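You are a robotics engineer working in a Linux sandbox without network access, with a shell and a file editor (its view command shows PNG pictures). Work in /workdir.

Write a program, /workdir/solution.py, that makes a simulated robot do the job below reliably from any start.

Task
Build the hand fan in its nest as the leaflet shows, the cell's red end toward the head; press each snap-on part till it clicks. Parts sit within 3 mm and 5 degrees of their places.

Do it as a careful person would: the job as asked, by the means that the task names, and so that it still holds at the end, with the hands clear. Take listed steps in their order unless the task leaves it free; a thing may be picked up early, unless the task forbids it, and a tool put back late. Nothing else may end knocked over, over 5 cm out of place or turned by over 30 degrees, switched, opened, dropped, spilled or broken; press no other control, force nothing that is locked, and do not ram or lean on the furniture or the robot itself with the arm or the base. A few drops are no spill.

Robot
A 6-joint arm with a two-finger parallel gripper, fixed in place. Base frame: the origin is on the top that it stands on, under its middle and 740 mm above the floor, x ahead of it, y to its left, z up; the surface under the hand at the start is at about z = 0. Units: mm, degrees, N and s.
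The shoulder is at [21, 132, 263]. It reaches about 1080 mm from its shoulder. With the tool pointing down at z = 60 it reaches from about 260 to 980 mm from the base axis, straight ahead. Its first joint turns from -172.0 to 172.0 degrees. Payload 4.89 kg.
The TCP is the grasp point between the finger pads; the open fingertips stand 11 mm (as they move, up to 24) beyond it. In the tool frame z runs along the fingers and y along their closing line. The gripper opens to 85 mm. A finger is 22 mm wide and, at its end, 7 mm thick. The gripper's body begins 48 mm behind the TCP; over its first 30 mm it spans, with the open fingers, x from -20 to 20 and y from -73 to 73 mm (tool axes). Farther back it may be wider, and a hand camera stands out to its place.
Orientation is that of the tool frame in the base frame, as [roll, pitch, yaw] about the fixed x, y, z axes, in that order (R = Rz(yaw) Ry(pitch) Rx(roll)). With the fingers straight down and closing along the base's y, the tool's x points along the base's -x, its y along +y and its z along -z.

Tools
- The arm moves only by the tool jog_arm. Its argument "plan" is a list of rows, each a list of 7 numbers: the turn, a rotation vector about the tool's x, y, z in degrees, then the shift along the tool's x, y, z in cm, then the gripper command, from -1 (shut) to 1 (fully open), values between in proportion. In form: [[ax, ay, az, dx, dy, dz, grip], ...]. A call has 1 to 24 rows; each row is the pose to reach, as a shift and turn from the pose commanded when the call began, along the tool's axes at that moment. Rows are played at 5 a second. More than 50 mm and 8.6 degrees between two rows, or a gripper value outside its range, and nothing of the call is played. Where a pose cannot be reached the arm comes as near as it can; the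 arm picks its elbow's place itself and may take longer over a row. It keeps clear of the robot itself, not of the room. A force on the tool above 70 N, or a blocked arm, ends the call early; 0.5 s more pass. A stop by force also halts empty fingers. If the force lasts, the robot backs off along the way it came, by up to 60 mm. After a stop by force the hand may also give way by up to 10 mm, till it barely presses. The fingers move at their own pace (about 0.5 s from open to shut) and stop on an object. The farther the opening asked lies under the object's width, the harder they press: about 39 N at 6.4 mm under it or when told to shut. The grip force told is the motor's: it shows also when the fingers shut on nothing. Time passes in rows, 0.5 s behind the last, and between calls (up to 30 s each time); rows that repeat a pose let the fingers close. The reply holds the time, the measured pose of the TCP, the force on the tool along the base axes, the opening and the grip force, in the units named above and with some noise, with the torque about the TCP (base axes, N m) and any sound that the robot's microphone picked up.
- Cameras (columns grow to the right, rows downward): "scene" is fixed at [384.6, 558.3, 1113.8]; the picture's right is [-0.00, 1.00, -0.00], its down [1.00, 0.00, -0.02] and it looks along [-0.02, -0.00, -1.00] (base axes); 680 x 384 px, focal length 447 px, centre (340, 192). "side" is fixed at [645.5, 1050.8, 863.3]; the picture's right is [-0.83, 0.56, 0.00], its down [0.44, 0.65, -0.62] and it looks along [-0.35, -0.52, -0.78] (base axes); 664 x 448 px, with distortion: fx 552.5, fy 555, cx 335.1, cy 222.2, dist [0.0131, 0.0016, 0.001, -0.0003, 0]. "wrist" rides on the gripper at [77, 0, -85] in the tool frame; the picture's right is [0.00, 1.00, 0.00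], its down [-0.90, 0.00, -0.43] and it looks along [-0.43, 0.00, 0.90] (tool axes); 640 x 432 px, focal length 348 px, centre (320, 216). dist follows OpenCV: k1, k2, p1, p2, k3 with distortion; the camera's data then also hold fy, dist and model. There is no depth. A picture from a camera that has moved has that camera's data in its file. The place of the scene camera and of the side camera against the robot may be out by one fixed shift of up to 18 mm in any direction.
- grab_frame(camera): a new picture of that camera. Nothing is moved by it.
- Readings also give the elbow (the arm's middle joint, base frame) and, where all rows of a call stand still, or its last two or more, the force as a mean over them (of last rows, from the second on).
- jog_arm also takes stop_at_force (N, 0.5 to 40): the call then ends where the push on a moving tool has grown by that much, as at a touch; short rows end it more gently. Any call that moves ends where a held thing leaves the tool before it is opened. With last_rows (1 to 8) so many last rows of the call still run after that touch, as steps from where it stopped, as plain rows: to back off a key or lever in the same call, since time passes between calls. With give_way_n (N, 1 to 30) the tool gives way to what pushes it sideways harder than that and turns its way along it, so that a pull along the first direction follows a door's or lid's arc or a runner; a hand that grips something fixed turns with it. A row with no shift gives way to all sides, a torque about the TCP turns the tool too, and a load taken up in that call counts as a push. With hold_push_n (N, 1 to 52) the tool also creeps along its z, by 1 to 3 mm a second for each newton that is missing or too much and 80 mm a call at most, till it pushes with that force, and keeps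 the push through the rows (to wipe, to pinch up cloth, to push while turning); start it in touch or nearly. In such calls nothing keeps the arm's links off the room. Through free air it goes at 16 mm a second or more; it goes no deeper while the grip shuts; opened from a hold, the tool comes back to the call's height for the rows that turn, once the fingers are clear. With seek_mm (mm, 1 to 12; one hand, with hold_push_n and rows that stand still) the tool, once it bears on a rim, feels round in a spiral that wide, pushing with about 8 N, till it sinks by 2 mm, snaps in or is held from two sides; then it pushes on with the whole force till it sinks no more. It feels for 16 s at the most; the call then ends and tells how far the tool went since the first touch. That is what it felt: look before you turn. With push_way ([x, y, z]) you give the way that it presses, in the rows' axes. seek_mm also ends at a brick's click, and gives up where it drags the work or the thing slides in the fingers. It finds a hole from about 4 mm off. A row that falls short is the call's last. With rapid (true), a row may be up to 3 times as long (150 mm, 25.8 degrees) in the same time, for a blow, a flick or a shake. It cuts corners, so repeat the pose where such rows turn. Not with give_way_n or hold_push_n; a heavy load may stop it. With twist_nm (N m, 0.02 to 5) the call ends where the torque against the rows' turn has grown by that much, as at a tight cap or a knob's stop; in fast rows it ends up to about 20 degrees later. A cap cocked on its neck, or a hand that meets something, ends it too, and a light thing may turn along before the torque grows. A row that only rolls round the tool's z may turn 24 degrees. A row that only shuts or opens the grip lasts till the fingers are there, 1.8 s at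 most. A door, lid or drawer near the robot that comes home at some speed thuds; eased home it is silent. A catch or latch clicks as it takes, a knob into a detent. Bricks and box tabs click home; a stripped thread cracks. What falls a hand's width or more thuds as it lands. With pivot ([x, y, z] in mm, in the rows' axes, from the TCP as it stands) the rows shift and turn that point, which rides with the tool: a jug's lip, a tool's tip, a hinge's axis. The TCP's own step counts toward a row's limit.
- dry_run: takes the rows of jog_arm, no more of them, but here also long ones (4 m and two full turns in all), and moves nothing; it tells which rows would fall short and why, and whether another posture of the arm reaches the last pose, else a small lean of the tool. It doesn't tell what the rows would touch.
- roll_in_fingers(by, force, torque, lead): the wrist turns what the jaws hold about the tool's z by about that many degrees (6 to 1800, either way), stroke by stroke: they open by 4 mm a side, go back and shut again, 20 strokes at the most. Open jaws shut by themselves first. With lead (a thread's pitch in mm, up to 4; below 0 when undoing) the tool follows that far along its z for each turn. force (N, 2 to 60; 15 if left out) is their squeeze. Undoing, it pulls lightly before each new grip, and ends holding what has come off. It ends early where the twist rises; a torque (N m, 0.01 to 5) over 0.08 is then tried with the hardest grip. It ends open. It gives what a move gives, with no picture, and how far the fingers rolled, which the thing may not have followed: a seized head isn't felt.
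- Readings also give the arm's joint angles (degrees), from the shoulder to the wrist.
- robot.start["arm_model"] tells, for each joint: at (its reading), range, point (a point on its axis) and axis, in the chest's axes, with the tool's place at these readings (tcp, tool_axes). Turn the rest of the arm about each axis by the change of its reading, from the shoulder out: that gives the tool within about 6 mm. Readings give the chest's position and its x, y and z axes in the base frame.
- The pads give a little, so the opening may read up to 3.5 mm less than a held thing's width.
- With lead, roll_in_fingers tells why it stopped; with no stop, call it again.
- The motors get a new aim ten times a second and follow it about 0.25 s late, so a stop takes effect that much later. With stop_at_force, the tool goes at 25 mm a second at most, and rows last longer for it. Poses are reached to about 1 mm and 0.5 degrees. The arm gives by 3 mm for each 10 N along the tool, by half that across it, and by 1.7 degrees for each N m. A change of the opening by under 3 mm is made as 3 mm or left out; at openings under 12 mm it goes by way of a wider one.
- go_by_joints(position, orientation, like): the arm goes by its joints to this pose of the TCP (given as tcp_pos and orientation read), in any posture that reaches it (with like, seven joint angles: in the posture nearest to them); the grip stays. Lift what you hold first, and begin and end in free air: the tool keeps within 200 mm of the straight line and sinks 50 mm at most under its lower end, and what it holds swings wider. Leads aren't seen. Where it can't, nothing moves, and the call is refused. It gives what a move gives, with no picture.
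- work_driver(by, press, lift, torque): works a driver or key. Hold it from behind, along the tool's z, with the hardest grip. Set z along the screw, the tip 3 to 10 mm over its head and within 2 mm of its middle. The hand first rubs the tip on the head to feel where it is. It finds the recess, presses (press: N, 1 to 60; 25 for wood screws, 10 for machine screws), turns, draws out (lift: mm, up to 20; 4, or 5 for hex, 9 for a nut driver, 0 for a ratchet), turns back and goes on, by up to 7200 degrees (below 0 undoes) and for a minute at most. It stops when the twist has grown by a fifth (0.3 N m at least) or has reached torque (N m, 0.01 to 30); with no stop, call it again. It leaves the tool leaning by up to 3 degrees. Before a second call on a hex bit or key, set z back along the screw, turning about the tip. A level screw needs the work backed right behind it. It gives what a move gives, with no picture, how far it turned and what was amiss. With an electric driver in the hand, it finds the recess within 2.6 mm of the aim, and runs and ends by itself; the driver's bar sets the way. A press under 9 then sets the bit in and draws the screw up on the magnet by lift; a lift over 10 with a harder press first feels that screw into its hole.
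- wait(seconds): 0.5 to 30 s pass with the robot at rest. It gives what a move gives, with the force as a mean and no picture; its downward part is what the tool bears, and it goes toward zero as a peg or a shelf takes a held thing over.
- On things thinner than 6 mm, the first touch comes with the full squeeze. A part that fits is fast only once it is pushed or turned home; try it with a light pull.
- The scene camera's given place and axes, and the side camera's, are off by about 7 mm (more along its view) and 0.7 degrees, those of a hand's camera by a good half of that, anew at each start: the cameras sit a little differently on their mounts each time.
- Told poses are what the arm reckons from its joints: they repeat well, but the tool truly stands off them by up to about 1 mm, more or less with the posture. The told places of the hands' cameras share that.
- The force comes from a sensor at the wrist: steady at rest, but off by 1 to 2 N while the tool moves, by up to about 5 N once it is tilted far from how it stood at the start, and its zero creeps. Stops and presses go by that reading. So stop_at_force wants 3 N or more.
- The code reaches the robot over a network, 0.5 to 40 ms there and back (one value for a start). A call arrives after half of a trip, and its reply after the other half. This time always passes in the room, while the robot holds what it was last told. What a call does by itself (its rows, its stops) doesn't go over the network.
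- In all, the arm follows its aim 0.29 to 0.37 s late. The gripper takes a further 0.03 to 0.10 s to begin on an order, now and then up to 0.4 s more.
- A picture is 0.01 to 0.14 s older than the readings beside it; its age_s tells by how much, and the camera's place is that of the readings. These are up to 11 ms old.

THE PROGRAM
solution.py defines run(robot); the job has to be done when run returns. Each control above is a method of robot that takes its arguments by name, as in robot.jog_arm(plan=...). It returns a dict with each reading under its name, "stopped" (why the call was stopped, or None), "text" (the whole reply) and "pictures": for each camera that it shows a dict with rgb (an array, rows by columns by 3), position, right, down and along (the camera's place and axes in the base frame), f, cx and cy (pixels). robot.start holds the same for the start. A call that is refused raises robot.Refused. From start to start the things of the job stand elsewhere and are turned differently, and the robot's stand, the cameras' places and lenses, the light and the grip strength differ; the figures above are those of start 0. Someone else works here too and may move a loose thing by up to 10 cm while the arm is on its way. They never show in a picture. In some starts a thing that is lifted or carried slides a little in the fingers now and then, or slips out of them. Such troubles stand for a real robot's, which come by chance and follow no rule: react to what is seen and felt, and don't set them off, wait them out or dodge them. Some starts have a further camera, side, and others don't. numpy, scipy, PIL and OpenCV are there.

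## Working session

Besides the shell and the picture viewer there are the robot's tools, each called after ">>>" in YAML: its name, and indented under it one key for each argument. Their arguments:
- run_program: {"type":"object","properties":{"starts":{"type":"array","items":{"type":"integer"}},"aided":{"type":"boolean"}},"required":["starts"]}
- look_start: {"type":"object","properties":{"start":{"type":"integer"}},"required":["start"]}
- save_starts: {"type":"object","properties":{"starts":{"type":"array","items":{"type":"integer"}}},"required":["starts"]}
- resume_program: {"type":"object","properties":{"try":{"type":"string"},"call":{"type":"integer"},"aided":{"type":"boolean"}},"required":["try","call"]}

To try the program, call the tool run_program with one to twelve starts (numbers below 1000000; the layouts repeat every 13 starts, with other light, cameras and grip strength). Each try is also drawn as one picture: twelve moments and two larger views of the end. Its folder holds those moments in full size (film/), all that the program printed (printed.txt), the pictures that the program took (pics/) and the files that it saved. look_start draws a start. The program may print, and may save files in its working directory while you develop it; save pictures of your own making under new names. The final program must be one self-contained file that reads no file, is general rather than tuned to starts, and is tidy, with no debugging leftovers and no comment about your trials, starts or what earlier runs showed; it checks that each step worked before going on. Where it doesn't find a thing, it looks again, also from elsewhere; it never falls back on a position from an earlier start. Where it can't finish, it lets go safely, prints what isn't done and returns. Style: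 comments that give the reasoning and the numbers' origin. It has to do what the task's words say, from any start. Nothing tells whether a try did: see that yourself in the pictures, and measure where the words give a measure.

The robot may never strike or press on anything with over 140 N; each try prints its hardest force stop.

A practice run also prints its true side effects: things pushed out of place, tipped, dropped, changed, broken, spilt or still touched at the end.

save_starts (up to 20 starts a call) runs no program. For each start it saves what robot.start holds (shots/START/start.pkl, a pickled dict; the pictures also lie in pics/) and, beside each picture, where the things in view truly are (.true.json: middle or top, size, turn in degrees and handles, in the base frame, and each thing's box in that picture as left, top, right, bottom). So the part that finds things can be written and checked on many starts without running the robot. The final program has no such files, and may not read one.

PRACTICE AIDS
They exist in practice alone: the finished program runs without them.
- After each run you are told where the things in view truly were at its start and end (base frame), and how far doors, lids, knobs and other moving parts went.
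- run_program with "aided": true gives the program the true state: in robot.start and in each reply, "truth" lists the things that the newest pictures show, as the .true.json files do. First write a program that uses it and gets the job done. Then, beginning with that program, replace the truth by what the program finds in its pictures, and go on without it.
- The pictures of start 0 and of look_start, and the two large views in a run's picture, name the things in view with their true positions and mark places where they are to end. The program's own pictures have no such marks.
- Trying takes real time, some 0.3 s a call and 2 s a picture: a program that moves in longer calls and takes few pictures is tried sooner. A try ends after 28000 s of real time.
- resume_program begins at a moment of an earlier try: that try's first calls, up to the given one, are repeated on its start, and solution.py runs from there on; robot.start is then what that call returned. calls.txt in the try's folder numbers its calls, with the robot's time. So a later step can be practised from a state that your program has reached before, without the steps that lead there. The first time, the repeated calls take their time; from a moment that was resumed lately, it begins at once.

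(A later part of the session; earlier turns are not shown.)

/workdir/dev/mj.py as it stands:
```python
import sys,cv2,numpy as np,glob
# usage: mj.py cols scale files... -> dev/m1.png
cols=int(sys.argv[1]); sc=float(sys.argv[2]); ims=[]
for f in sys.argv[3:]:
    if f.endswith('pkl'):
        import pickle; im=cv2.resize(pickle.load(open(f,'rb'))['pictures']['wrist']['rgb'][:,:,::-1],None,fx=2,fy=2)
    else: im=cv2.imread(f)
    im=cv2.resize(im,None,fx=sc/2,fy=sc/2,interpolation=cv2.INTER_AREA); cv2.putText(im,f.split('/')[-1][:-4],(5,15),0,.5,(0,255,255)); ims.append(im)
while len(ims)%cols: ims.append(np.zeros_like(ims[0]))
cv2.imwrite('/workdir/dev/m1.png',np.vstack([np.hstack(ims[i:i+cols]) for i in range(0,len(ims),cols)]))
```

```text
truly, at the end (base frame, mm): rear shell middle [249.0, -405.0, 26.0], turned -40.0 degrees; circuit board middle [172.0, -837.0, 3.0], turned -90.0 degrees; fan motor middle [323.0, -218.0, 12.0], turned 59.0 degrees; small rotor middle [274.0, -110.0, 8.0], turned 131.0 degrees; battery cell middle [171.0, -677.0, 15.0], turned -104.0 degrees; handle cover middle [332.0, -647.0, 10.0], turned 74.0 degrees; speed knob middle [434.0, -714.0, 5.0], turned -39.0 degrees; tail loop middle [190.0, -144.0, 12.0], turned -155.0 degrees; front guard middle [372.0, -800.0, 6.0], turned 98.0 degrees; hub cap middle [273.0, -831.0, 5.0], turned -145.0 degrees; cell holder middle [177.0, -655.0, 7.0], turned -104.0 degrees
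   fit find_nest NEST ['001'] [ 378.31 -500.5     5.2 ] yaw -0.3 tilt [0. 0.] moved [-0.69 -0.    5.2   0.    0.   -0.26] sup 0.92
   fit find_leaflet LEAFLET ['001'] [ 468.34 -450.13    0.  ] yaw 5.6 tilt [0. 0.] moved [ 0.12  0.87  0.    0.    0.   -0.15] sup 0.79
   fit calibrate NEST ['001'] [ 378.29 -500.49    5.31] yaw -0.2 tilt [ 0.07 -0.38] moved [-0.72  0.01  5.31  0.07 -0.38  0.02] sup 0.92
   fit calibrate NEST ['002'] [ 377.1  -500.14    5.88] yaw -0.3 tilt [-0.06 -0.31] moved [-4.02  1.74  5.88 -0.06 -0.31  0.  ] sup 0.97
   fit calibrate NEST ['003'] [ 379.33 -496.75    5.43] yaw -0.1 tilt [-0.16 -0.05] moved [ 0.3   3.06  5.43 -0.16 -0.05  0.11] sup 0.90
   fit calibrate NEST ['004'] [ 382.66 -499.23    5.06] yaw -0.3 tilt [0.05 0.22] moved [ 2.24  1.28  5.06  0.05  0.22 -0.03] sup 0.90
   fit calibrate NEST ['005'] [ 380.44 -502.86    5.44] yaw -0.5 tilt [ 0.16 -0.25] moved [-2.77 -0.27  5.44  0.16 -0.25 -0.22] sup 0.90
   fit calibrate NEST ['001', '002', '003', '004', '005'] [ 379.99 -499.82    0.  ] yaw -0.4 tilt [0. 0.] moved [ 1.67  0.69  0.    0.    0.   -0.14] sup 0.89
   dry [  51.33 -277.66  275.  ] would fall short: row 4, 5, 6 (row 4: the arm would meet the robot's body; short by 19.0 mm and 0.0 degrees; no clear posture reaches the last pose from here; it does with the tool turned by [-15.0, 0
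mount [0.31 1.24 6.22 0.29 0.04 0.13] time 73.9 cpu 10 pictures 14

start 17: the program ran to its end; ended at 66 s after 51 calls; force stops 0; side effects: none; picture: runs/028_start17/film.png
truly, at the start (base frame, mm): rear shell middle [179.0, 393.0, 24.0], turned 85.0 degrees; circuit board middle [231.0, 768.0, 3.0], turned 88.0 degrees; fan motor middle [422.0, 623.0, 12.0], turned -30.0 degrees; small rotor middle [168.0, 267.0, 8.0], turned 84.0 degrees; battery cell middle [345.0, 734.0, 15.0], turned 97.0 degrees; handle cover middle [132.0, 698.0, 10.0], turned 98.0 degrees; speed knob middle [398.0, 843.0, 5.0], turned -32.0 degrees; tail loop middle [400.0, 307.0, 12.0], turned -49.0 degrees; front guard middle [148.0, 858.0, 7.0], turned 176.0 degrees; hub cap middle [480.0, 600.0, 5.0], turned 44.0 degrees; shell rest middle [246.0, 396.0, 8.0], turned 96.0 degrees
truly, at the end (base frame, mm): rear shell middle [179.0, 393.0, 24.0], turned 85.0 degrees; circuit board middle [231.0, 768.0, 3.0], turned 88.0 degrees; fan motor middle [422.0, 623.0, 12.0], turned -30.0 degrees; small rotor middle [168.0, 267.0, 8.0], turned 84.0 degrees; battery cell middle [345.0, 734.0, 15.0], turned 97.0 degrees; handle cover middle [132.0, 698.0, 10.0], turned 98.0 degrees; speed knob middle [398.0, 843.0, 5.0], turned -32.0 degrees; tail loop middle [400.0, 307.0, 12.0], turned -49.0 degrees; front guard middle [148.0, 858.0, 7.0], turned 176.0 degrees; hub cap middle [480.0, 600.0, 5.0], turned 44.0 degrees; hand fan leaflet middle [-53.0, 547.0, 133.0], turned 89.0 degrees; shell rest middle [246.0, 396.0, 8.0], turned 96.0 degrees; cell holder middle [348.0, 712.0, 7.0], turned 97.0 degrees
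   fit find_nest NEST ['001'] [173.23 549.9    6.37] yaw 179.9 tilt [0. 0.] moved [-1.73  0.1   6.37  0.    0.   -0.09] sup 0.91
   fit find_leaflet LEAFLET ['001'] [ 40.31 536.31   0.  ] yaw 178.4 tilt [0. 0.] moved [ 0.88  1.79  0.    0.    0.   -0.49] sup 0.93
   fit calibrate NEST ['001'] [173.44 549.88   6.7 ] yaw 179.9 tilt [ 0.13 -0.2 ] moved [-0.92  0.02  6.7   0.13 -0.2   0.  ] sup 0.92
   fit calibrate NEST ['002'] [173.69 550.04   6.05] yaw 179.9 tilt [ 0.07 -0.26] moved [-1.17  1.26  6.05  0.07 -0.26  0.01] sup 0.97
   fit calibrate NEST ['003'] [170.17 546.12   6.2 ] yaw 180.0 tilt [-0.13 -0.18] moved [-0.44 -0.42  6.2  -0.13 -0.18  0.09] sup 0.93
   fit calibrate NEST ['004'] [166.44 550.11   5.57] yaw 179.9 tilt [0.04 0.13] moved [1.88 1.19 5.57 0.04 0.13 0.03] sup 0.98
   fit calibrate NEST ['005'] [170.17 553.74   5.8 ] yaw 179.8 tilt [ 0.03 -0.12] moved [ 0.26 -0.34  5.8   0.03 -0.12 -0.09] sup 0.92
   fit calibrate NEST ['001', '002', '003', '004', '005'] [170.03 550.13   0.  ] yaw 179.8 tilt [0. 0.] moved [ 3.19 -0.22  0.    0.    0.   -0.12] sup 0.91
mount [ 0.06  1.39  6.93  0.16 -0.05  0.12] time 65.6 cpu 10 pictures 16

start 18: the program ran to its end; ended at 63 s after 46 calls; force stops 0; side effects: none; picture: runs/028_start18/film.png
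truly, at the start (base frame, mm): rear shell middle [112.0, 382.0, 24.0], turned 89.0 degrees; circuit board middle [143.0, 862.0, 3.0], turned 144.0 degrees; fan motor middle [361.0, 528.0, 12.0], turned -139.0 degrees; small rotor middle [386.0, 437.0, 8.0], turned 120.0 degrees; battery cell middle [286.0, 759.0, 15.0], turned 97.0 degrees; handle cover middle [237.0, 915.0, 10.0], turned 9.0 degrees; speed knob middle [203.0, 706.0, 5.0], turned -162.0 degrees; tail loop middle [238.0, 182.0, 12.0], turned -83.0 degrees; front guard middle [97.0, 707.0, 7.0], turned -23.0 degrees; hub cap middle [416.0, 703.0, 5.0], turned 179.0 degrees; shell rest middle [201.0, 351.0, 8.0], turned 93.0 degrees; cell holder middle [289.0, 737.0, 7.0], turned 97.0 degrees
truly, at the end (base frame, mm): rear shell middle [112.0, 382.0, 24.0], turned 89.0 degrees; circuit board middle [143.0, 862.0, 3.0], turned 144.0 degrees; fan motor middle [361.0, 528.0, 12.0], turned -139.0 degrees; small rotor middle [386.0, 437.0, 8.0], turned 120.0 degrees; battery cell middle [286.0, 759.0, 15.0], turned 97.0 degrees; handle cover middle [237.0, 915.0, 10.0], turned 9.0 degrees; speed knob middle [203.0, 706.0, 5.0], turned -162.0 degrees; tail loop middle [238.0, 182.0, 12.0], turned -83.0 degrees; front guard middle [97.0, 707.0, 7.0], turned -23.0 degrees; hub cap middle [416.0, 703.0, 5.0], turned 179.0 degrees; cell holder middle [289.0, 737.0, 7.0], turned 97.0 degrees; hand fan leaflet middle [-98.0, 471.0, 133.0], turned 92.0 degrees
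   fit find_nest NEST ['001'] [119.39 552.04 -10.73] yaw 179.5 tilt [0. 0.] moved [  2.11  -1.04 -10.73   0.     0.    -0.55] sup 0.97
   fit find_leaflet LEAFLET ['001'] [  1.91 478.14   0.  ] yaw -179.0 tilt [0. 0.] moved [ 0.91 -1.05  0.    0.    0.    0.51] sup 0.71
   fit calibrate NEST ['001'] [119.27 552.05 -11.09] yaw 179.4 tilt [-0.06 -0.06] moved [  2.22   0.01 -11.09  -0.06  -0.06  -0.  ] sup 0.97
   fit calibrate NEST ['002'] [121.   549.99  -6.54] yaw 178.8 tilt [-0.47  1.57] moved [ 0.51 -1.45 -6.54 -0.46  1.57 -0.67] sup 0.57
   fit calibrate NEST ['003'] [120.73 550.83  -6.43] yaw 179.6 tilt [-1.28 -0.95] moved [ 0.77 -0.19 -6.43 -1.28 -0.95  0.1 ] sup 0.44
   fit calibrate NEST ['004'] [105.11 542.7    4.46] yaw 179.6 tilt [-0.05 -0.71] moved [ 1.68  0.25  4.46 -0.05 -0.71  0.14] sup 0.48
   fit calibrate NEST ['005'] [120.83 548.71  -3.6 ] yaw 179.2 tilt [-0.05  1.16] moved [ 1.37 -0.16 -3.6  -0.05  1.16 -0.27] sup 0.43
   fit calibrate NEST ['001', '002', '003', '004', '005'] [119.85 550.13   0.  ] yaw 179.1 tilt [0. 0.] moved [-0.48  1.9   0.    0.    0.   -0.36] sup 0.52
   dry [ 45.56 290.95 275.  ] would fall short: row 9, 10, 11, 12, 13, 14 (row 9: the arm would meet the robot's body; short by 23.0 mm and 0.0 degrees; no clear posture reaches the last pose from here; it does with the tool turne
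   dry [  6.83 371.57 275.  ] would fall short: row 13, 14, 15 (row 13: the arm would meet the robot's body; short by 15.0 mm and 0.0 degrees; no clear posture reaches the last pose from here; it does with the tool turned by [-15.
mount [ 0.62  2.86 -9.36 -0.18  0.09  0.46] time 62.7 cpu 10 pictures 14

start 19: the program ran to its end; ended at 70 s after 49 calls; force stops 0; side effects: none; picture: runs/028_start19/film.png
truly, at the start (base frame, mm): rear shell middle [379.0, 543.0, 22.0], turned -60.0 degrees; circuit board middle [418.0, 398.0, 3.0], turned 79.0 degrees; fan motor middle [113.0, 437.0, 12.0], turned -13.0 degrees; small rotor middle [437.0, 321.0, 8.0], turned 3.0 degrees; battery cell middle [389.0, 730.0, 15.0], turned 55.0 degrees; handle cover middle [154.0, 691.0, 10.0], turned 67.0 degrees; speed knob middle [235.0, 682.0, 5.0], turned -47.0 degrees; tail loop middle [315.0, 144.0, 12.0], turned -17.0 degrees; front guard middle [211.0, 826.0, 6.0], turned -21.0 degrees; hub cap middle [514.0, 880.0, 5.0], turned -56.0 degrees; shell rest middle [249.0, 380.0, 8.0], turned 90.0 degrees
truly, at the end (base frame, mm): rear shell middle [379.0, 543.0, 22.0], turned -60.0 degrees; circuit board middle [418.0, 398.0, 3.0], turned 79.0 degrees; fan motor middle [113.0, 437.0, 12.0], turned -13.0 degrees; small rotor middle [437.0, 321.0, 8.0], turned 3.0 degrees; battery cell middle [389.0, 730.0, 15.0], turned 55.0 degrees; handle cover middle [154.0, 691.0, 10.0], turned 67.0 degrees; speed knob middle [235.0, 682.0, 5.0], turned -47.0 degrees; tail loop middle [315.0, 144.0, 12.0], turned -17.0 degrees; front guard middle [211.0, 826.0, 6.0], turned -21.0 degrees; hub cap middle [514.0, 880.0, 5.0], turned -56.0 degrees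; cell holder middle [376.0, 711.0, 7.0], turned 55.0 degrees; hand fan leaflet middle [-32.0, 546.0, 133.0], turned 88.0 degrees
   fit find_nest NEST ['001'] [169.31 550.97  -3.4 ] yaw -179.9 tilt [0. 0.] moved [-0.31  0.03 -3.4   0.    0.    0.11] sup 0.96
   fit find_leaflet LEAFLET ['001'] [ 62.91 538.24   0.  ] yaw 178.1 tilt [0. 0.] moved [-1.61  0.47  0.    0.    0.    0.  ] sup 0.86
   fit calibrate NEST ['001'] [169.29 550.95  -3.5 ] yaw -179.9 tilt [ 0.14 -0.09] moved [ 0.73  0.02 -3.5   0.14 -0.09  0.01] sup 0.96
   fit calibrate NEST ['002'] [169.   551.16  -4.18] yaw -179.8 tilt [ 0.05 -0.07] moved [ 1.71  0.51 -4.18  0.05 -0.07  0.04] sup 0.97
   fit calibrate NEST ['003'] [170.2  551.28  -3.57] yaw -179.8 tilt [-0.02 -0.19] moved [ 0.51 -0.31 -3.57 -0.02 -0.19  0.1 ] sup 0.90
   fit calibrate NEST ['004'] [170.13 550.23  -4.16] yaw -179.9 tilt [-0.07  0.03] moved [-2.22  0.04 -4.16 -0.07  0.03 -0.  ] sup 0.93
   fit calibrate NEST ['005'] [169.1  550.13  -4.04] yaw 180.0 tilt [-0.2  -0.02] moved [-0.48  0.85 -4.04 -0.2  -0.02 -0.13] sup 0.87
   fit calibrate NEST ['001', '002', '003', '004', '005'] [169.61 550.74   0.  ] yaw -179.9 tilt [0. 0.] moved [-0.29  0.24  0.    0.    0.    0.  ] sup 0.91
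mount [ 0.74  1.02 -3.87 -0.04 -0.07 -0.01] time 69.5 cpu 10 pictures 15

start 20: the program ran to its end; ended at 62 s after 52 calls; force stops 0; side effects: none; picture: runs/028_start20/film.png
truly, at the start (base frame, mm): rear shell middle [333.0, 343.0, 20.0], turned -95.0 degrees; circuit board middle [67.0, 780.0, 3.0], turned -6.0 degrees; fan motor middle [292.0, 452.0, 12.0], turned -39.0 degrees; small rotor middle [220.0, 119.0, 8.0], turned -60.0 degrees; battery cell middle [223.0, 790.0, 15.0], turned 93.0 degrees; handle cover middle [351.0, 826.0, 10.0], turned -95.0 degrees; speed knob middle [405.0, 773.0, 5.0], turned 122.0 degrees; tail loop middle [128.0, 267.0, 12.0], turned -25.0 degrees; front guard middle [67.0, 689.0, 7.0], turned 68.0 degrees; hub cap middle [279.0, 596.0, 5.0], turned -54.0 degrees; hand fan leaflet middle [-134.0, 481.0, 133.0], turned 87.0 degrees
truly, at the end (base frame, mm): rear shell middle [333.0, 343.0, 20.0], turned -95.0 degrees; circuit board middle [67.0, 780.0, 3.0], turned -6.0 degrees; fan motor middle [292.0, 452.0, 12.0], turned -39.0 degrees; small rotor middle [220.0, 119.0, 8.0], turned -60.0 degrees; battery cell middle [223.0, 790.0, 15.0], turned 93.0 degrees; handle cover middle [351.0, 826.0, 10.0], turned -95.0 degrees; speed knob middle [405.0, 773.0, 5.0], turned 122.0 degrees; tail loop middle [128.0, 267.0, 12.0], turned -25.0 degrees; front guard middle [67.0, 689.0, 7.0], turned 68.0 degrees; hub cap middle [279.0, 596.0, 5.0], turned -54.0 degrees; cell holder middle [224.0, 767.0, 7.0], turned 93.0 degrees
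  0.01 -0.13] sup 0.93
   fit calibrate NEST ['001', '002', '003', '004', '005'] [ 69.07 550.59   0.  ] yaw -179.7 tilt [0. 0.] moved [-0.55 -1.31  0.    0.    0.   -0.05] sup 0.92
   dry [220.58 231.46 275.  ] would fall short: row 13, 14, 15, 16 (row 13: the arm would meet the robot's body; short by 15.0 mm and 0.0 degrees; another posture of the arm reaches the last pose)
   dry [180.4  230.88 275.  ] would fall short: row 15, 16, 17, 18, 19 (row 15: the arm would meet the robot's body; short by 21.0 mm and 0.0 degrees; no clear posture reaches the last pose from here; it does with the tool turned 
   dry [140.22 270.7  275.  ] would fall short: row 14, 15, 16, 17 (row 14: the arm would meet the robot's body; short by 42.0 mm and 0.0 degrees; no clear posture reaches the last pose from here; it does with the tool turned by [
   dry [154.51 276.62 275.  ] would fall short: row 3, 4, 5, 6, 7, 8, 9, 10 (row 3: the arm would meet the robot's body; short by 7.0 mm and 4.0 degrees; no clear posture reaches the last pose from here; it does with the tool turn
   dry [180.4  230.88 275.  ] would fall short: row 3, 4, 5, 6, 7 (row 3: the arm would meet the robot's body; short by 33.0 mm and 0.0 degrees; no clear posture reaches the last pose from here; it does with the tool turned by [0.
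   dry [ 74.33 316.26 275.  ] would fall short: row 3, 4, 5, 6, 7, 8, 9, 10 (row 3: the arm would meet the robot's body; short by 9.0 mm and 3.0 degrees; no clear posture reaches the last pose from here; it does with the tool turn
   dry [114.69 236.44 275.  ] would fall short: row 3, 4, 5, 6, 7, 8, 9, 10 (row 3: the arm would meet the robot's body; short by 15.0 mm and 5.0 degrees; no clear posture reaches the last pose from here; it does with the tool tur
   dry [ 80.25 330.54 275.  ] would fall short: row 4, 5, 6, 7, 8, 9, 10, 11, 12, 13, 14, 15, 16 (row 4: the arm would meet the robot's body; short by 4.0 mm and 3.0 degrees; no clear posture reaches the last pose from here; it do
   dry [ 34.51 276.08 275.  ] would fall short: row 3, 4, 5, 6, 7, 8, 9, 10 (row 3: the arm would meet the robot's body; short by 20.0 mm and 5.0 degrees; no clear posture reaches the last pose from here; it does with the tool tur
   dry [ 60.58 190.34 275.  ] would fall short: row 3, 4, 5, 6, 7, 8, 9 (row 3: the arm would meet the robot's body; short by 36.0 mm and 0.0 degrees; no clear posture reaches the last pose from here)
mount [-0.08  0.32  2.26  0.26 -0.16 -0.01] time 62.2 cpu 10 pictures 13

start 21: the program ran to its end; ended at 63 s after 43 calls; force stops 0; side effects: none; picture: runs/028_start21/film.png
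truly, at the start (base frame, mm): rear shell middle [171.0, -619.0, 23.0], turned 163.0 degrees; circuit board middle [425.0, -523.0, 3.0], turned 165.0 degrees; fan motor middle [291.0, -893.0, 12.0], turned -67.0 degrees; small rotor middle [451.0, -609.0, 8.0], turned -73.0 degrees; battery cell middle [343.0, -248.0, 15.0], turned 60.0 degrees; handle cover middle [487.0, -227.0, 10.0], turned -165.0 degrees; speed knob middle [225.0, -319.0, 5.0], turned -8.0 degrees; tail loop middle [235.0, -809.0, 12.0], turned 121.0 degrees; front guard middle [394.0, -83.0, 6.0], turned 171.0 degrees; hub cap middle [167.0, -314.0, 5.0], turned 129.0 degrees; cell holder middle [332.0, -267.0, 7.0], turned 60.0 degrees
truly, at the end (base frame, mm): rear shell middle [171.0, -619.0, 23.0], turned 163.0 degrees; circuit board middle [425.0, -523.0, 3.0], turned 165.0 degrees; fan motor middle [291.0, -893.0, 12.0], turned -67.0 degrees; small rotor middle [451.0, -609.0, 8.0], turned -73.0 degrees; battery cell middle [343.0, -248.0, 15.0], turned 60.0 degrees; handle cover middle [487.0, -227.0, 10.0], turned -165.0 degrees; speed knob middle [225.0, -319.0, 5.0], turned -8.0 degrees; tail loop middle [235.0, -809.0, 12.0], turned 121.0 degrees; front guard middle [394.0, -83.0, 6.0], turned 171.0 degrees; hub cap middle [167.0, -314.0, 5.0], turned 129.0 degrees; cell holder middle [332.0, -267.0, 7.0], turned 60.0 degrees; shell rest middle [248.0, -620.0, 8.0], turned 90.0 degrees; hand fan leaflet middle [9.0, -591.0, 133.0], turned 89.0 degrees
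   fit find_nest NEST ['001'] [ 174.31 -458.02    4.41] yaw -179.6 tilt [0. 0.] moved [-1.31  0.52  4.41  0.    0.    0.4 ] sup 0.95
   fit find_leaflet LEAFLET ['001'] [ 108.35 -527.61    0.  ] yaw 179.6 tilt [0. 0.] moved [0.37 0.84 0.   0.   0.   0.22] sup 0.47
   fit calibrate NEST ['001'] [ 174.32 -458.05    4.17] yaw -179.6 tilt [0.2 0.4] moved [-0.71 -0.66  4.17  0.2   0.4   0.02] sup 0.96
   fit calibrate NEST ['002'] [ 173.68 -456.97    4.85] yaw -179.6 tilt [0.2  0.08] moved [-0.76  1.05  4.85  0.2   0.08  0.  ] sup 0.95
   fit calibrate NEST ['003'] [ 164.59 -456.45    5.06] yaw -179.6 tilt [-0.04 -0.04] moved [-0.06  2.64  5.06 -0.04 -0.04  0.05] sup 0.93
   fit calibrate NEST ['004'] [ 165.18 -443.66    4.79] yaw -179.6 tilt [-0.03  0.3 ] moved [ 1.42 -0.37  4.79 -0.03  0.3   0.  ] sup 0.97
   fit calibrate NEST ['005'] [ 176.19 -446.33    4.66] yaw -179.5 tilt [0.15 0.34] moved [ 0.91 -1.89  4.66  0.15  0.34  0.07] sup 0.96
   fit calibrate NEST ['001', '002', '003', '004', '005'] [ 169.71 -450.08    0.  ] yaw -180.0 tilt [0. 0.] moved [ 4.55 -7.97  0.    0.    0.   -0.35] sup 0.92
mount [-5.62  1.31  6.25 -0.03 -0.38  0.26] time 63.1 cpu 10 pictures 13

start 22: the program ran to its end; ended at 46 s after 41 calls; force stops 0; side effects: none; picture: runs/028_start22/film.png
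truly, at the start (base frame, mm): rear shell middle [623.0, -168.0, 27.0], turned 42.0 degrees; circuit board middle [485.0, -134.0, 3.0], turned -119.0 degrees; fan motor middle [875.0, -168.0, 12.0], turned -1.0 degrees; small rotor middle [965.0, -358.0, 8.0], turned -58.0 degrees; battery cell middle [292.0, -287.0, 15.0], turned 177.0 degrees; handle cover middle [312.0, -201.0, 10.0], turned -78.0 degrees; speed knob middle [399.0, -339.0, 5.0], turned -147.0 degrees; tail loop middle [800.0, -207.0, 12.0], turned 56.0 degrees; front guard middle [390.0, -414.0, 7.0], turned 175.0 degrees; hub cap middle [392.0, 13.0, 5.0], turned 21.0 degrees; cell holder middle [314.0, -288.0, 7.0], turned 177.0 degrees; shell rest middle [661.0, -249.0, 8.0], turned -173.0 degrees; hand fan leaflet middle [489.0, -577.0, 133.0], turned 178.0 degrees
truly, at the end (base frame, mm): rear shell middle [623.0, -168.0, 27.0], turned 42.0 degrees; circuit board middle [485.0, -134.0, 3.0], turned -119.0 degrees; fan motor middle [875.0, -168.0, 12.0], turned -1.0 degrees; small rotor middle [965.0, -358.0, 8.0], turned -58.0 degrees; battery cell middle [292.0, -287.0, 15.0], turned 177.0 degrees; handle cover middle [312.0, -201.0, 10.0], turned -78.0 degrees; speed knob middle [399.0, -339.0, 5.0], turned -147.0 degrees; tail loop middle [800.0, -207.0, 12.0], turned 56.0 degrees; front guard middle [390.0, -414.0, 7.0], turned 175.0 degrees; hub cap middle [392.0, 13.0, 5.0], turned 21.0 degrees; cell holder middle [314.0, -288.0, 7.0], turned 177.0 degrees
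8, 9, 10 (row 3: the arm would meet the robot's body; short by 17.0 mm and 0.0 degrees; another posture of the arm reaches the last pose)
   dry [901.31   7.48 275.  ] would fall short: row 3, 4, 5 (row 3: the arm would meet the robot's body; short by 35.0 mm and 0.0 degrees; another posture of the arm reaches the last pose)
   dry [ 865.77 -217.99  275.  ] would fall short: row 3, 4, 5, 6, 7, 8, 9 (row 3: the arm would meet the robot's body; short by 41.0 mm and 3.0 degrees; another posture of the arm reaches the last pose)
   dry [ 866.5  -126.56  275.  ] would fall short: row 3, 4, 5, 6 (row 3: the arm would meet the robot's body; short by 38.0 mm and 3.0 degrees; another posture of the arm reaches the last pose)
   dry [ 825.29 -297.75  275.  ] would fall short: row 3, 4, 5, 6, 7, 8, 9, 10 (row 3: the arm would meet the robot's body; short by 17.0 mm and 1.0 degrees; another posture of the arm reaches the last pose)
   dry [ 906.26 -138.23  275.  ] would fall short: row 3, 4, 5, 6, 7, 8 (row 3: the arm would meet the robot's body; short by 38.0 mm and 2.0 degrees; another posture of the arm reaches the last pose)
Traceback (most recent call last):
  File "solution.py", line 819, in run
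    try: _run(robot)
         ~~~~^^^^^^^
  File "solution.py", line 771, in run
    job.survey()
    ~~~~~~~~~~^^
  File "solution.py", line 766, in survey
    self.views = self.calibrate(view) + self.overviews(360)
                                        ~~~~~~~~~~~~~~^^^^^
  File "solution.py", line 759, in overviews
    unseen &= ~shows[best[self.go(*(stations[k] for k in best))]]
                          ~~~~~~~^^^^^^^^^^^^^^^^^^^^^^^^^^^^^^
  File "solution.py", line 692, in go
    raise Trouble('no way leads there')
<run_path>.Trouble: no way leads there
Traceback (most recent call last):
  File "solution.py", line 819, in run
    try: _run(robot)
         ~~~~^^^^^^^
  File "solution.py", line 771, in run
    job.survey()
    ~~~~~~~~~~^^
  File "solution.py", line 766, in survey
    self.views = self.calibrate(view) + self.overviews(360)
                                        ~~~~~~~~~~~~~~^^^^^
  File "solution.py", line 759, in overviews
    unseen &= ~shows[best[self.go(*(stations[k] for k in best))]]
                          ~~~~~~~^^^^^^^^^^^^^^^^^^^^^^^^^^^^^^
  File "solution.py", line 692, in go
    raise Trouble('no way leads there')
<run_path>.Trouble: no way leads there

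mount [ -0.77   0.69 -11.25  -0.01  -0.7    0.56] time 45.3 cpu 10 pictures 9

start 23: the program ran to its end; ended at 66 s after 48 calls; force stops 0; side effects: none; picture: runs/028_start23/film.png
truly, at the start (base frame, mm): rear shell middle [429.0, -58.0, 28.0], turned -26.0 degrees; circuit board middle [776.0, -136.0, 3.0], turned 116.0 degrees; fan motor middle [336.0, -273.0, 12.0], turned 51.0 degrees; small rotor middle [215.0, 66.0, 8.0], turned 111.0 degrees; battery cell middle [718.0, -108.0, 15.0], turned -6.0 degrees; handle cover middle [686.0, 54.0, 10.0], turned 123.0 degrees; speed knob middle [703.0, -12.0, 5.0], turned 36.0 degrees; tail loop middle [296.0, -131.0, 12.0], turned -95.0 degrees; front guard middle [674.0, -292.0, 6.0], turned -83.0 degrees; hub cap middle [866.0, -123.0, 5.0], turned -49.0 degrees; hand fan leaflet middle [530.0, 235.0, 133.0], turned 1.0 degrees; cell holder middle [695.0, -105.0, 7.0], turned -6.0 degrees; shell rest middle [380.0, -49.0, 8.0], turned 0.0 degrees
truly, at the end (base frame, mm): rear shell middle [429.0, -58.0, 28.0], turned -26.0 degrees; circuit board middle [776.0, -136.0, 3.0], turned 116.0 degrees; fan motor middle [336.0, -273.0, 12.0], turned 51.0 degrees; small rotor middle [215.0, 66.0, 8.0], turned 111.0 degrees; battery cell middle [718.0, -108.0, 15.0], turned -6.0 degrees; handle cover middle [686.0, 54.0, 10.0], turned 123.0 degrees; speed knob middle [703.0, -12.0, 5.0], turned 36.0 degrees; tail loop middle [296.0, -131.0, 12.0], turned -95.0 degrees; front guard middle [674.0, -292.0, 6.0], turned -83.0 degrees; hub cap middle [866.0, -123.0, 5.0], turned -49.0 degrees; shell rest middle [380.0, -49.0, 8.0], turned 0.0 degrees; hand fan leaflet middle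 [530.0, 235.0, 133.0], turned 1.0 degrees
   fit find_nest NEST ['001'] [548.08  23.39  -6.8 ] yaw 90.1 tilt [0. 0.] moved [ 0.39 -0.58 -6.8   0.    0.    0.14] sup 0.95
   fit find_leaflet LEAFLET ['001'] [527.05 131.23   0.  ] yaw 90.7 tilt [0. 0.] moved [-0.15  0.76  0.    0.    0.   -0.41] sup 0.77
   fit calibrate NEST ['001'] [548.09  23.42  -6.9 ] yaw 90.1 tilt [-0.05 -0.02] moved [ 0.72 -0.71 -6.9  -0.05 -0.02 -0.  ] sup 0.95
   fit calibrate NEST ['002'] [548.51  23.96  -6.26] yaw 90.2 tilt [ 0.02 -0.15] moved [ 4.77 -2.54 -6.26  0.02 -0.15  0.01] sup 0.95
   fit calibrate NEST ['003'] [544.91  31.94  -5.54] yaw 90.3 tilt [ 0.12 -0.25] moved [ 2.94 -3.13 -5.54  0.12 -0.25  0.15] sup 0.89
   fit calibrate NEST ['004'] [553.28  35.61  -5.93] yaw 90.2 tilt [-0.02 -0.04] moved [-1.79 -1.69 -5.93 -0.02 -0.04  0.03] sup 0.96
   fit calibrate NEST ['005'] [557.06  27.63  -5.67] yaw 90.1 tilt [-0.15  0.04] moved [ 2.84 -0.58 -5.67 -0.15  0.04 -0.02] sup 0.93
   fit calibrate NEST ['001', '002', '003', '004', '005'] [550.71  29.84   0.  ] yaw 90.5 tilt [0. 0.] moved [ 6.44 -2.64  0.    0.    0.    0.35] sup 0.92
mount [-2.09  7.37 -2.78 -0.15  0.01 -0.32] time 65.8 cpu 10 pictures 15

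start 24: the program ran to its end; ended at 76 s after 55 calls; force stops 0; side effects: none; picture: runs/028_start24/film.png
truly, at the start (base frame, mm): rear shell middle [586.0, -128.0, 22.0], turned -10.0 degrees; fan motor middle [797.0, -166.0, 12.0], turned 121.0 degrees; small rotor middle [797.0, -242.0, 8.0], turned 7.0 degrees; battery cell middle [325.0, -191.0, 15.0], turned 172.0 degrees; handle cover middle [245.0, -220.0, 10.0], turned 1.0 degrees; speed knob middle [412.0, -390.0, 5.0], turned 144.0 degrees; tail loop middle [752.0, -110.0, 12.0], turned 149.0 degrees; front guard middle [301.0, -361.0, 7.0], turned -124.0 degrees; hub cap middle [173.0, -328.0, 5.0], turned 143.0 degrees; hand fan leaflet middle [565.0, -561.0, 133.0], turned -175.0 degrees; shell rest middle [669.0, -300.0, 8.0], turned -180.0 degrees; cell holder middle [347.0, -194.0, 7.0], turned 172.0 degrees
truly, at the end (base frame, mm): rear shell middle [586.0, -128.0, 22.0], turned -10.0 degrees; fan motor middle [797.0, -166.0, 12.0], turned 121.0 degrees; small rotor middle [797.0, -242.0, 8.0], turned 7.0 degrees; battery cell middle [325.0, -191.0, 15.0], turned 172.0 degrees; handle cover middle [245.0, -220.0, 10.0], turned 1.0 degrees; speed knob middle [412.0, -390.0, 5.0], turned 144.0 degrees; tail loop middle [752.0, -110.0, 12.0], turned 149.0 degrees; front guard middle [301.0, -361.0, 7.0], turned -124.0 degrees; hub cap middle [173.0, -328.0, 5.0], turned 143.0 degrees; hand fan leaflet middle [565.0, -561.0, 133.0], turned -175.0 degrees; cell holder middle [347.0, -194.0, 7.0], turned 172.0 degrees; shell rest middle [669.0, -300.0, 8.0], turned -180.0 degrees
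   fit find_nest NEST ['001'] [ 498.01 -378.35    2.92] yaw -90.5 tilt [0. 0.] moved [-0.15  0.01  2.92  0.    0.   -0.55] sup 0.95
   fit find_leaflet LEAFLET ['001'] [ 554.53 -468.56    0.  ] yaw -85.8 tilt [0. 0.] moved [ 0.33  1.55  0.    0.    0.   -0.21] sup 0.73
   fit calibrate NEST ['001'] [ 498.03 -378.34    3.  ] yaw -90.5 tilt [ 0.21 -0.25] moved [-0.71  0.02  3.    0.21 -0.25  0.  ] sup 0.96
   fit calibrate NEST ['002'] [ 496.81 -377.94    3.3 ] yaw -90.5 tilt [ 0.3  -0.39] moved [-0.41  0.2   3.3   0.3  -0.39  0.04] sup 0.97
   fit calibrate NEST ['003'] [ 499.94 -378.9     3.9 ] yaw -90.3 tilt [-0.07 -0.56] moved [ 1.24  0.54  3.9  -0.07 -0.56  0.23] sup 0.93
   fit calibrate NEST ['004'] [ 498.48 -381.86    3.17] yaw -90.5 tilt [-0.43  0.15] moved [ 1.42 -0.22  3.17 -0.43  0.15 -0.  ] sup 0.98
   fit calibrate NEST ['005'] [ 495.53 -380.89    3.26] yaw -90.7 tilt [-0.02  0.18] moved [-1.66 -0.4   3.26 -0.02  0.18 -0.16] sup 0.90
   fit calibrate NEST ['001', '002', '003', '004', '005'] [ 497.5  -379.98    0.  ] yaw -90.8 tilt [0. 0.] moved [ 1.63 -0.5   0.    0.    0.   -0.22] sup 0.89
   dry [ 186.33 -131.69  275.  ] would fall short: row 20, 21, 22 (row 20: the arm would meet the robot's body; short by 8.0 mm and 1.0 degrees; no clear posture reaches the last pose from here; it does with the tool turned by [-11.0
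   dry [  58.81 -264.35  275.  ] would fall short: row 21, 22, 23, 24 (row 21: the arm would meet the robot's body; short by 3.0 mm and 0.0 degrees; another posture of the arm reaches the last pose)
   dry [ 105.8  -170.61  275.  ] would fall short: row 22, 23, 24 (row 22: the arm would meet the robot's body; short by 24.0 mm and 2.0 degrees; no clear posture reaches the last pose from here; it does with the tool turned by [0.0,
mount [ 2.16  0.86  4.04  0.13 -0.39  0.08] time 75.6 cpu 11 pictures 16
```

```bash
cd /workdir/runs; python3 ../dev/mj.py 3 1 028_start21/001*.jpg 028_start18/001*.jpg 028_start24/001*.jpg 028_start24/00[6-9]*.pkl 028_start24/01*.pkl
```

```text
(no output)
```

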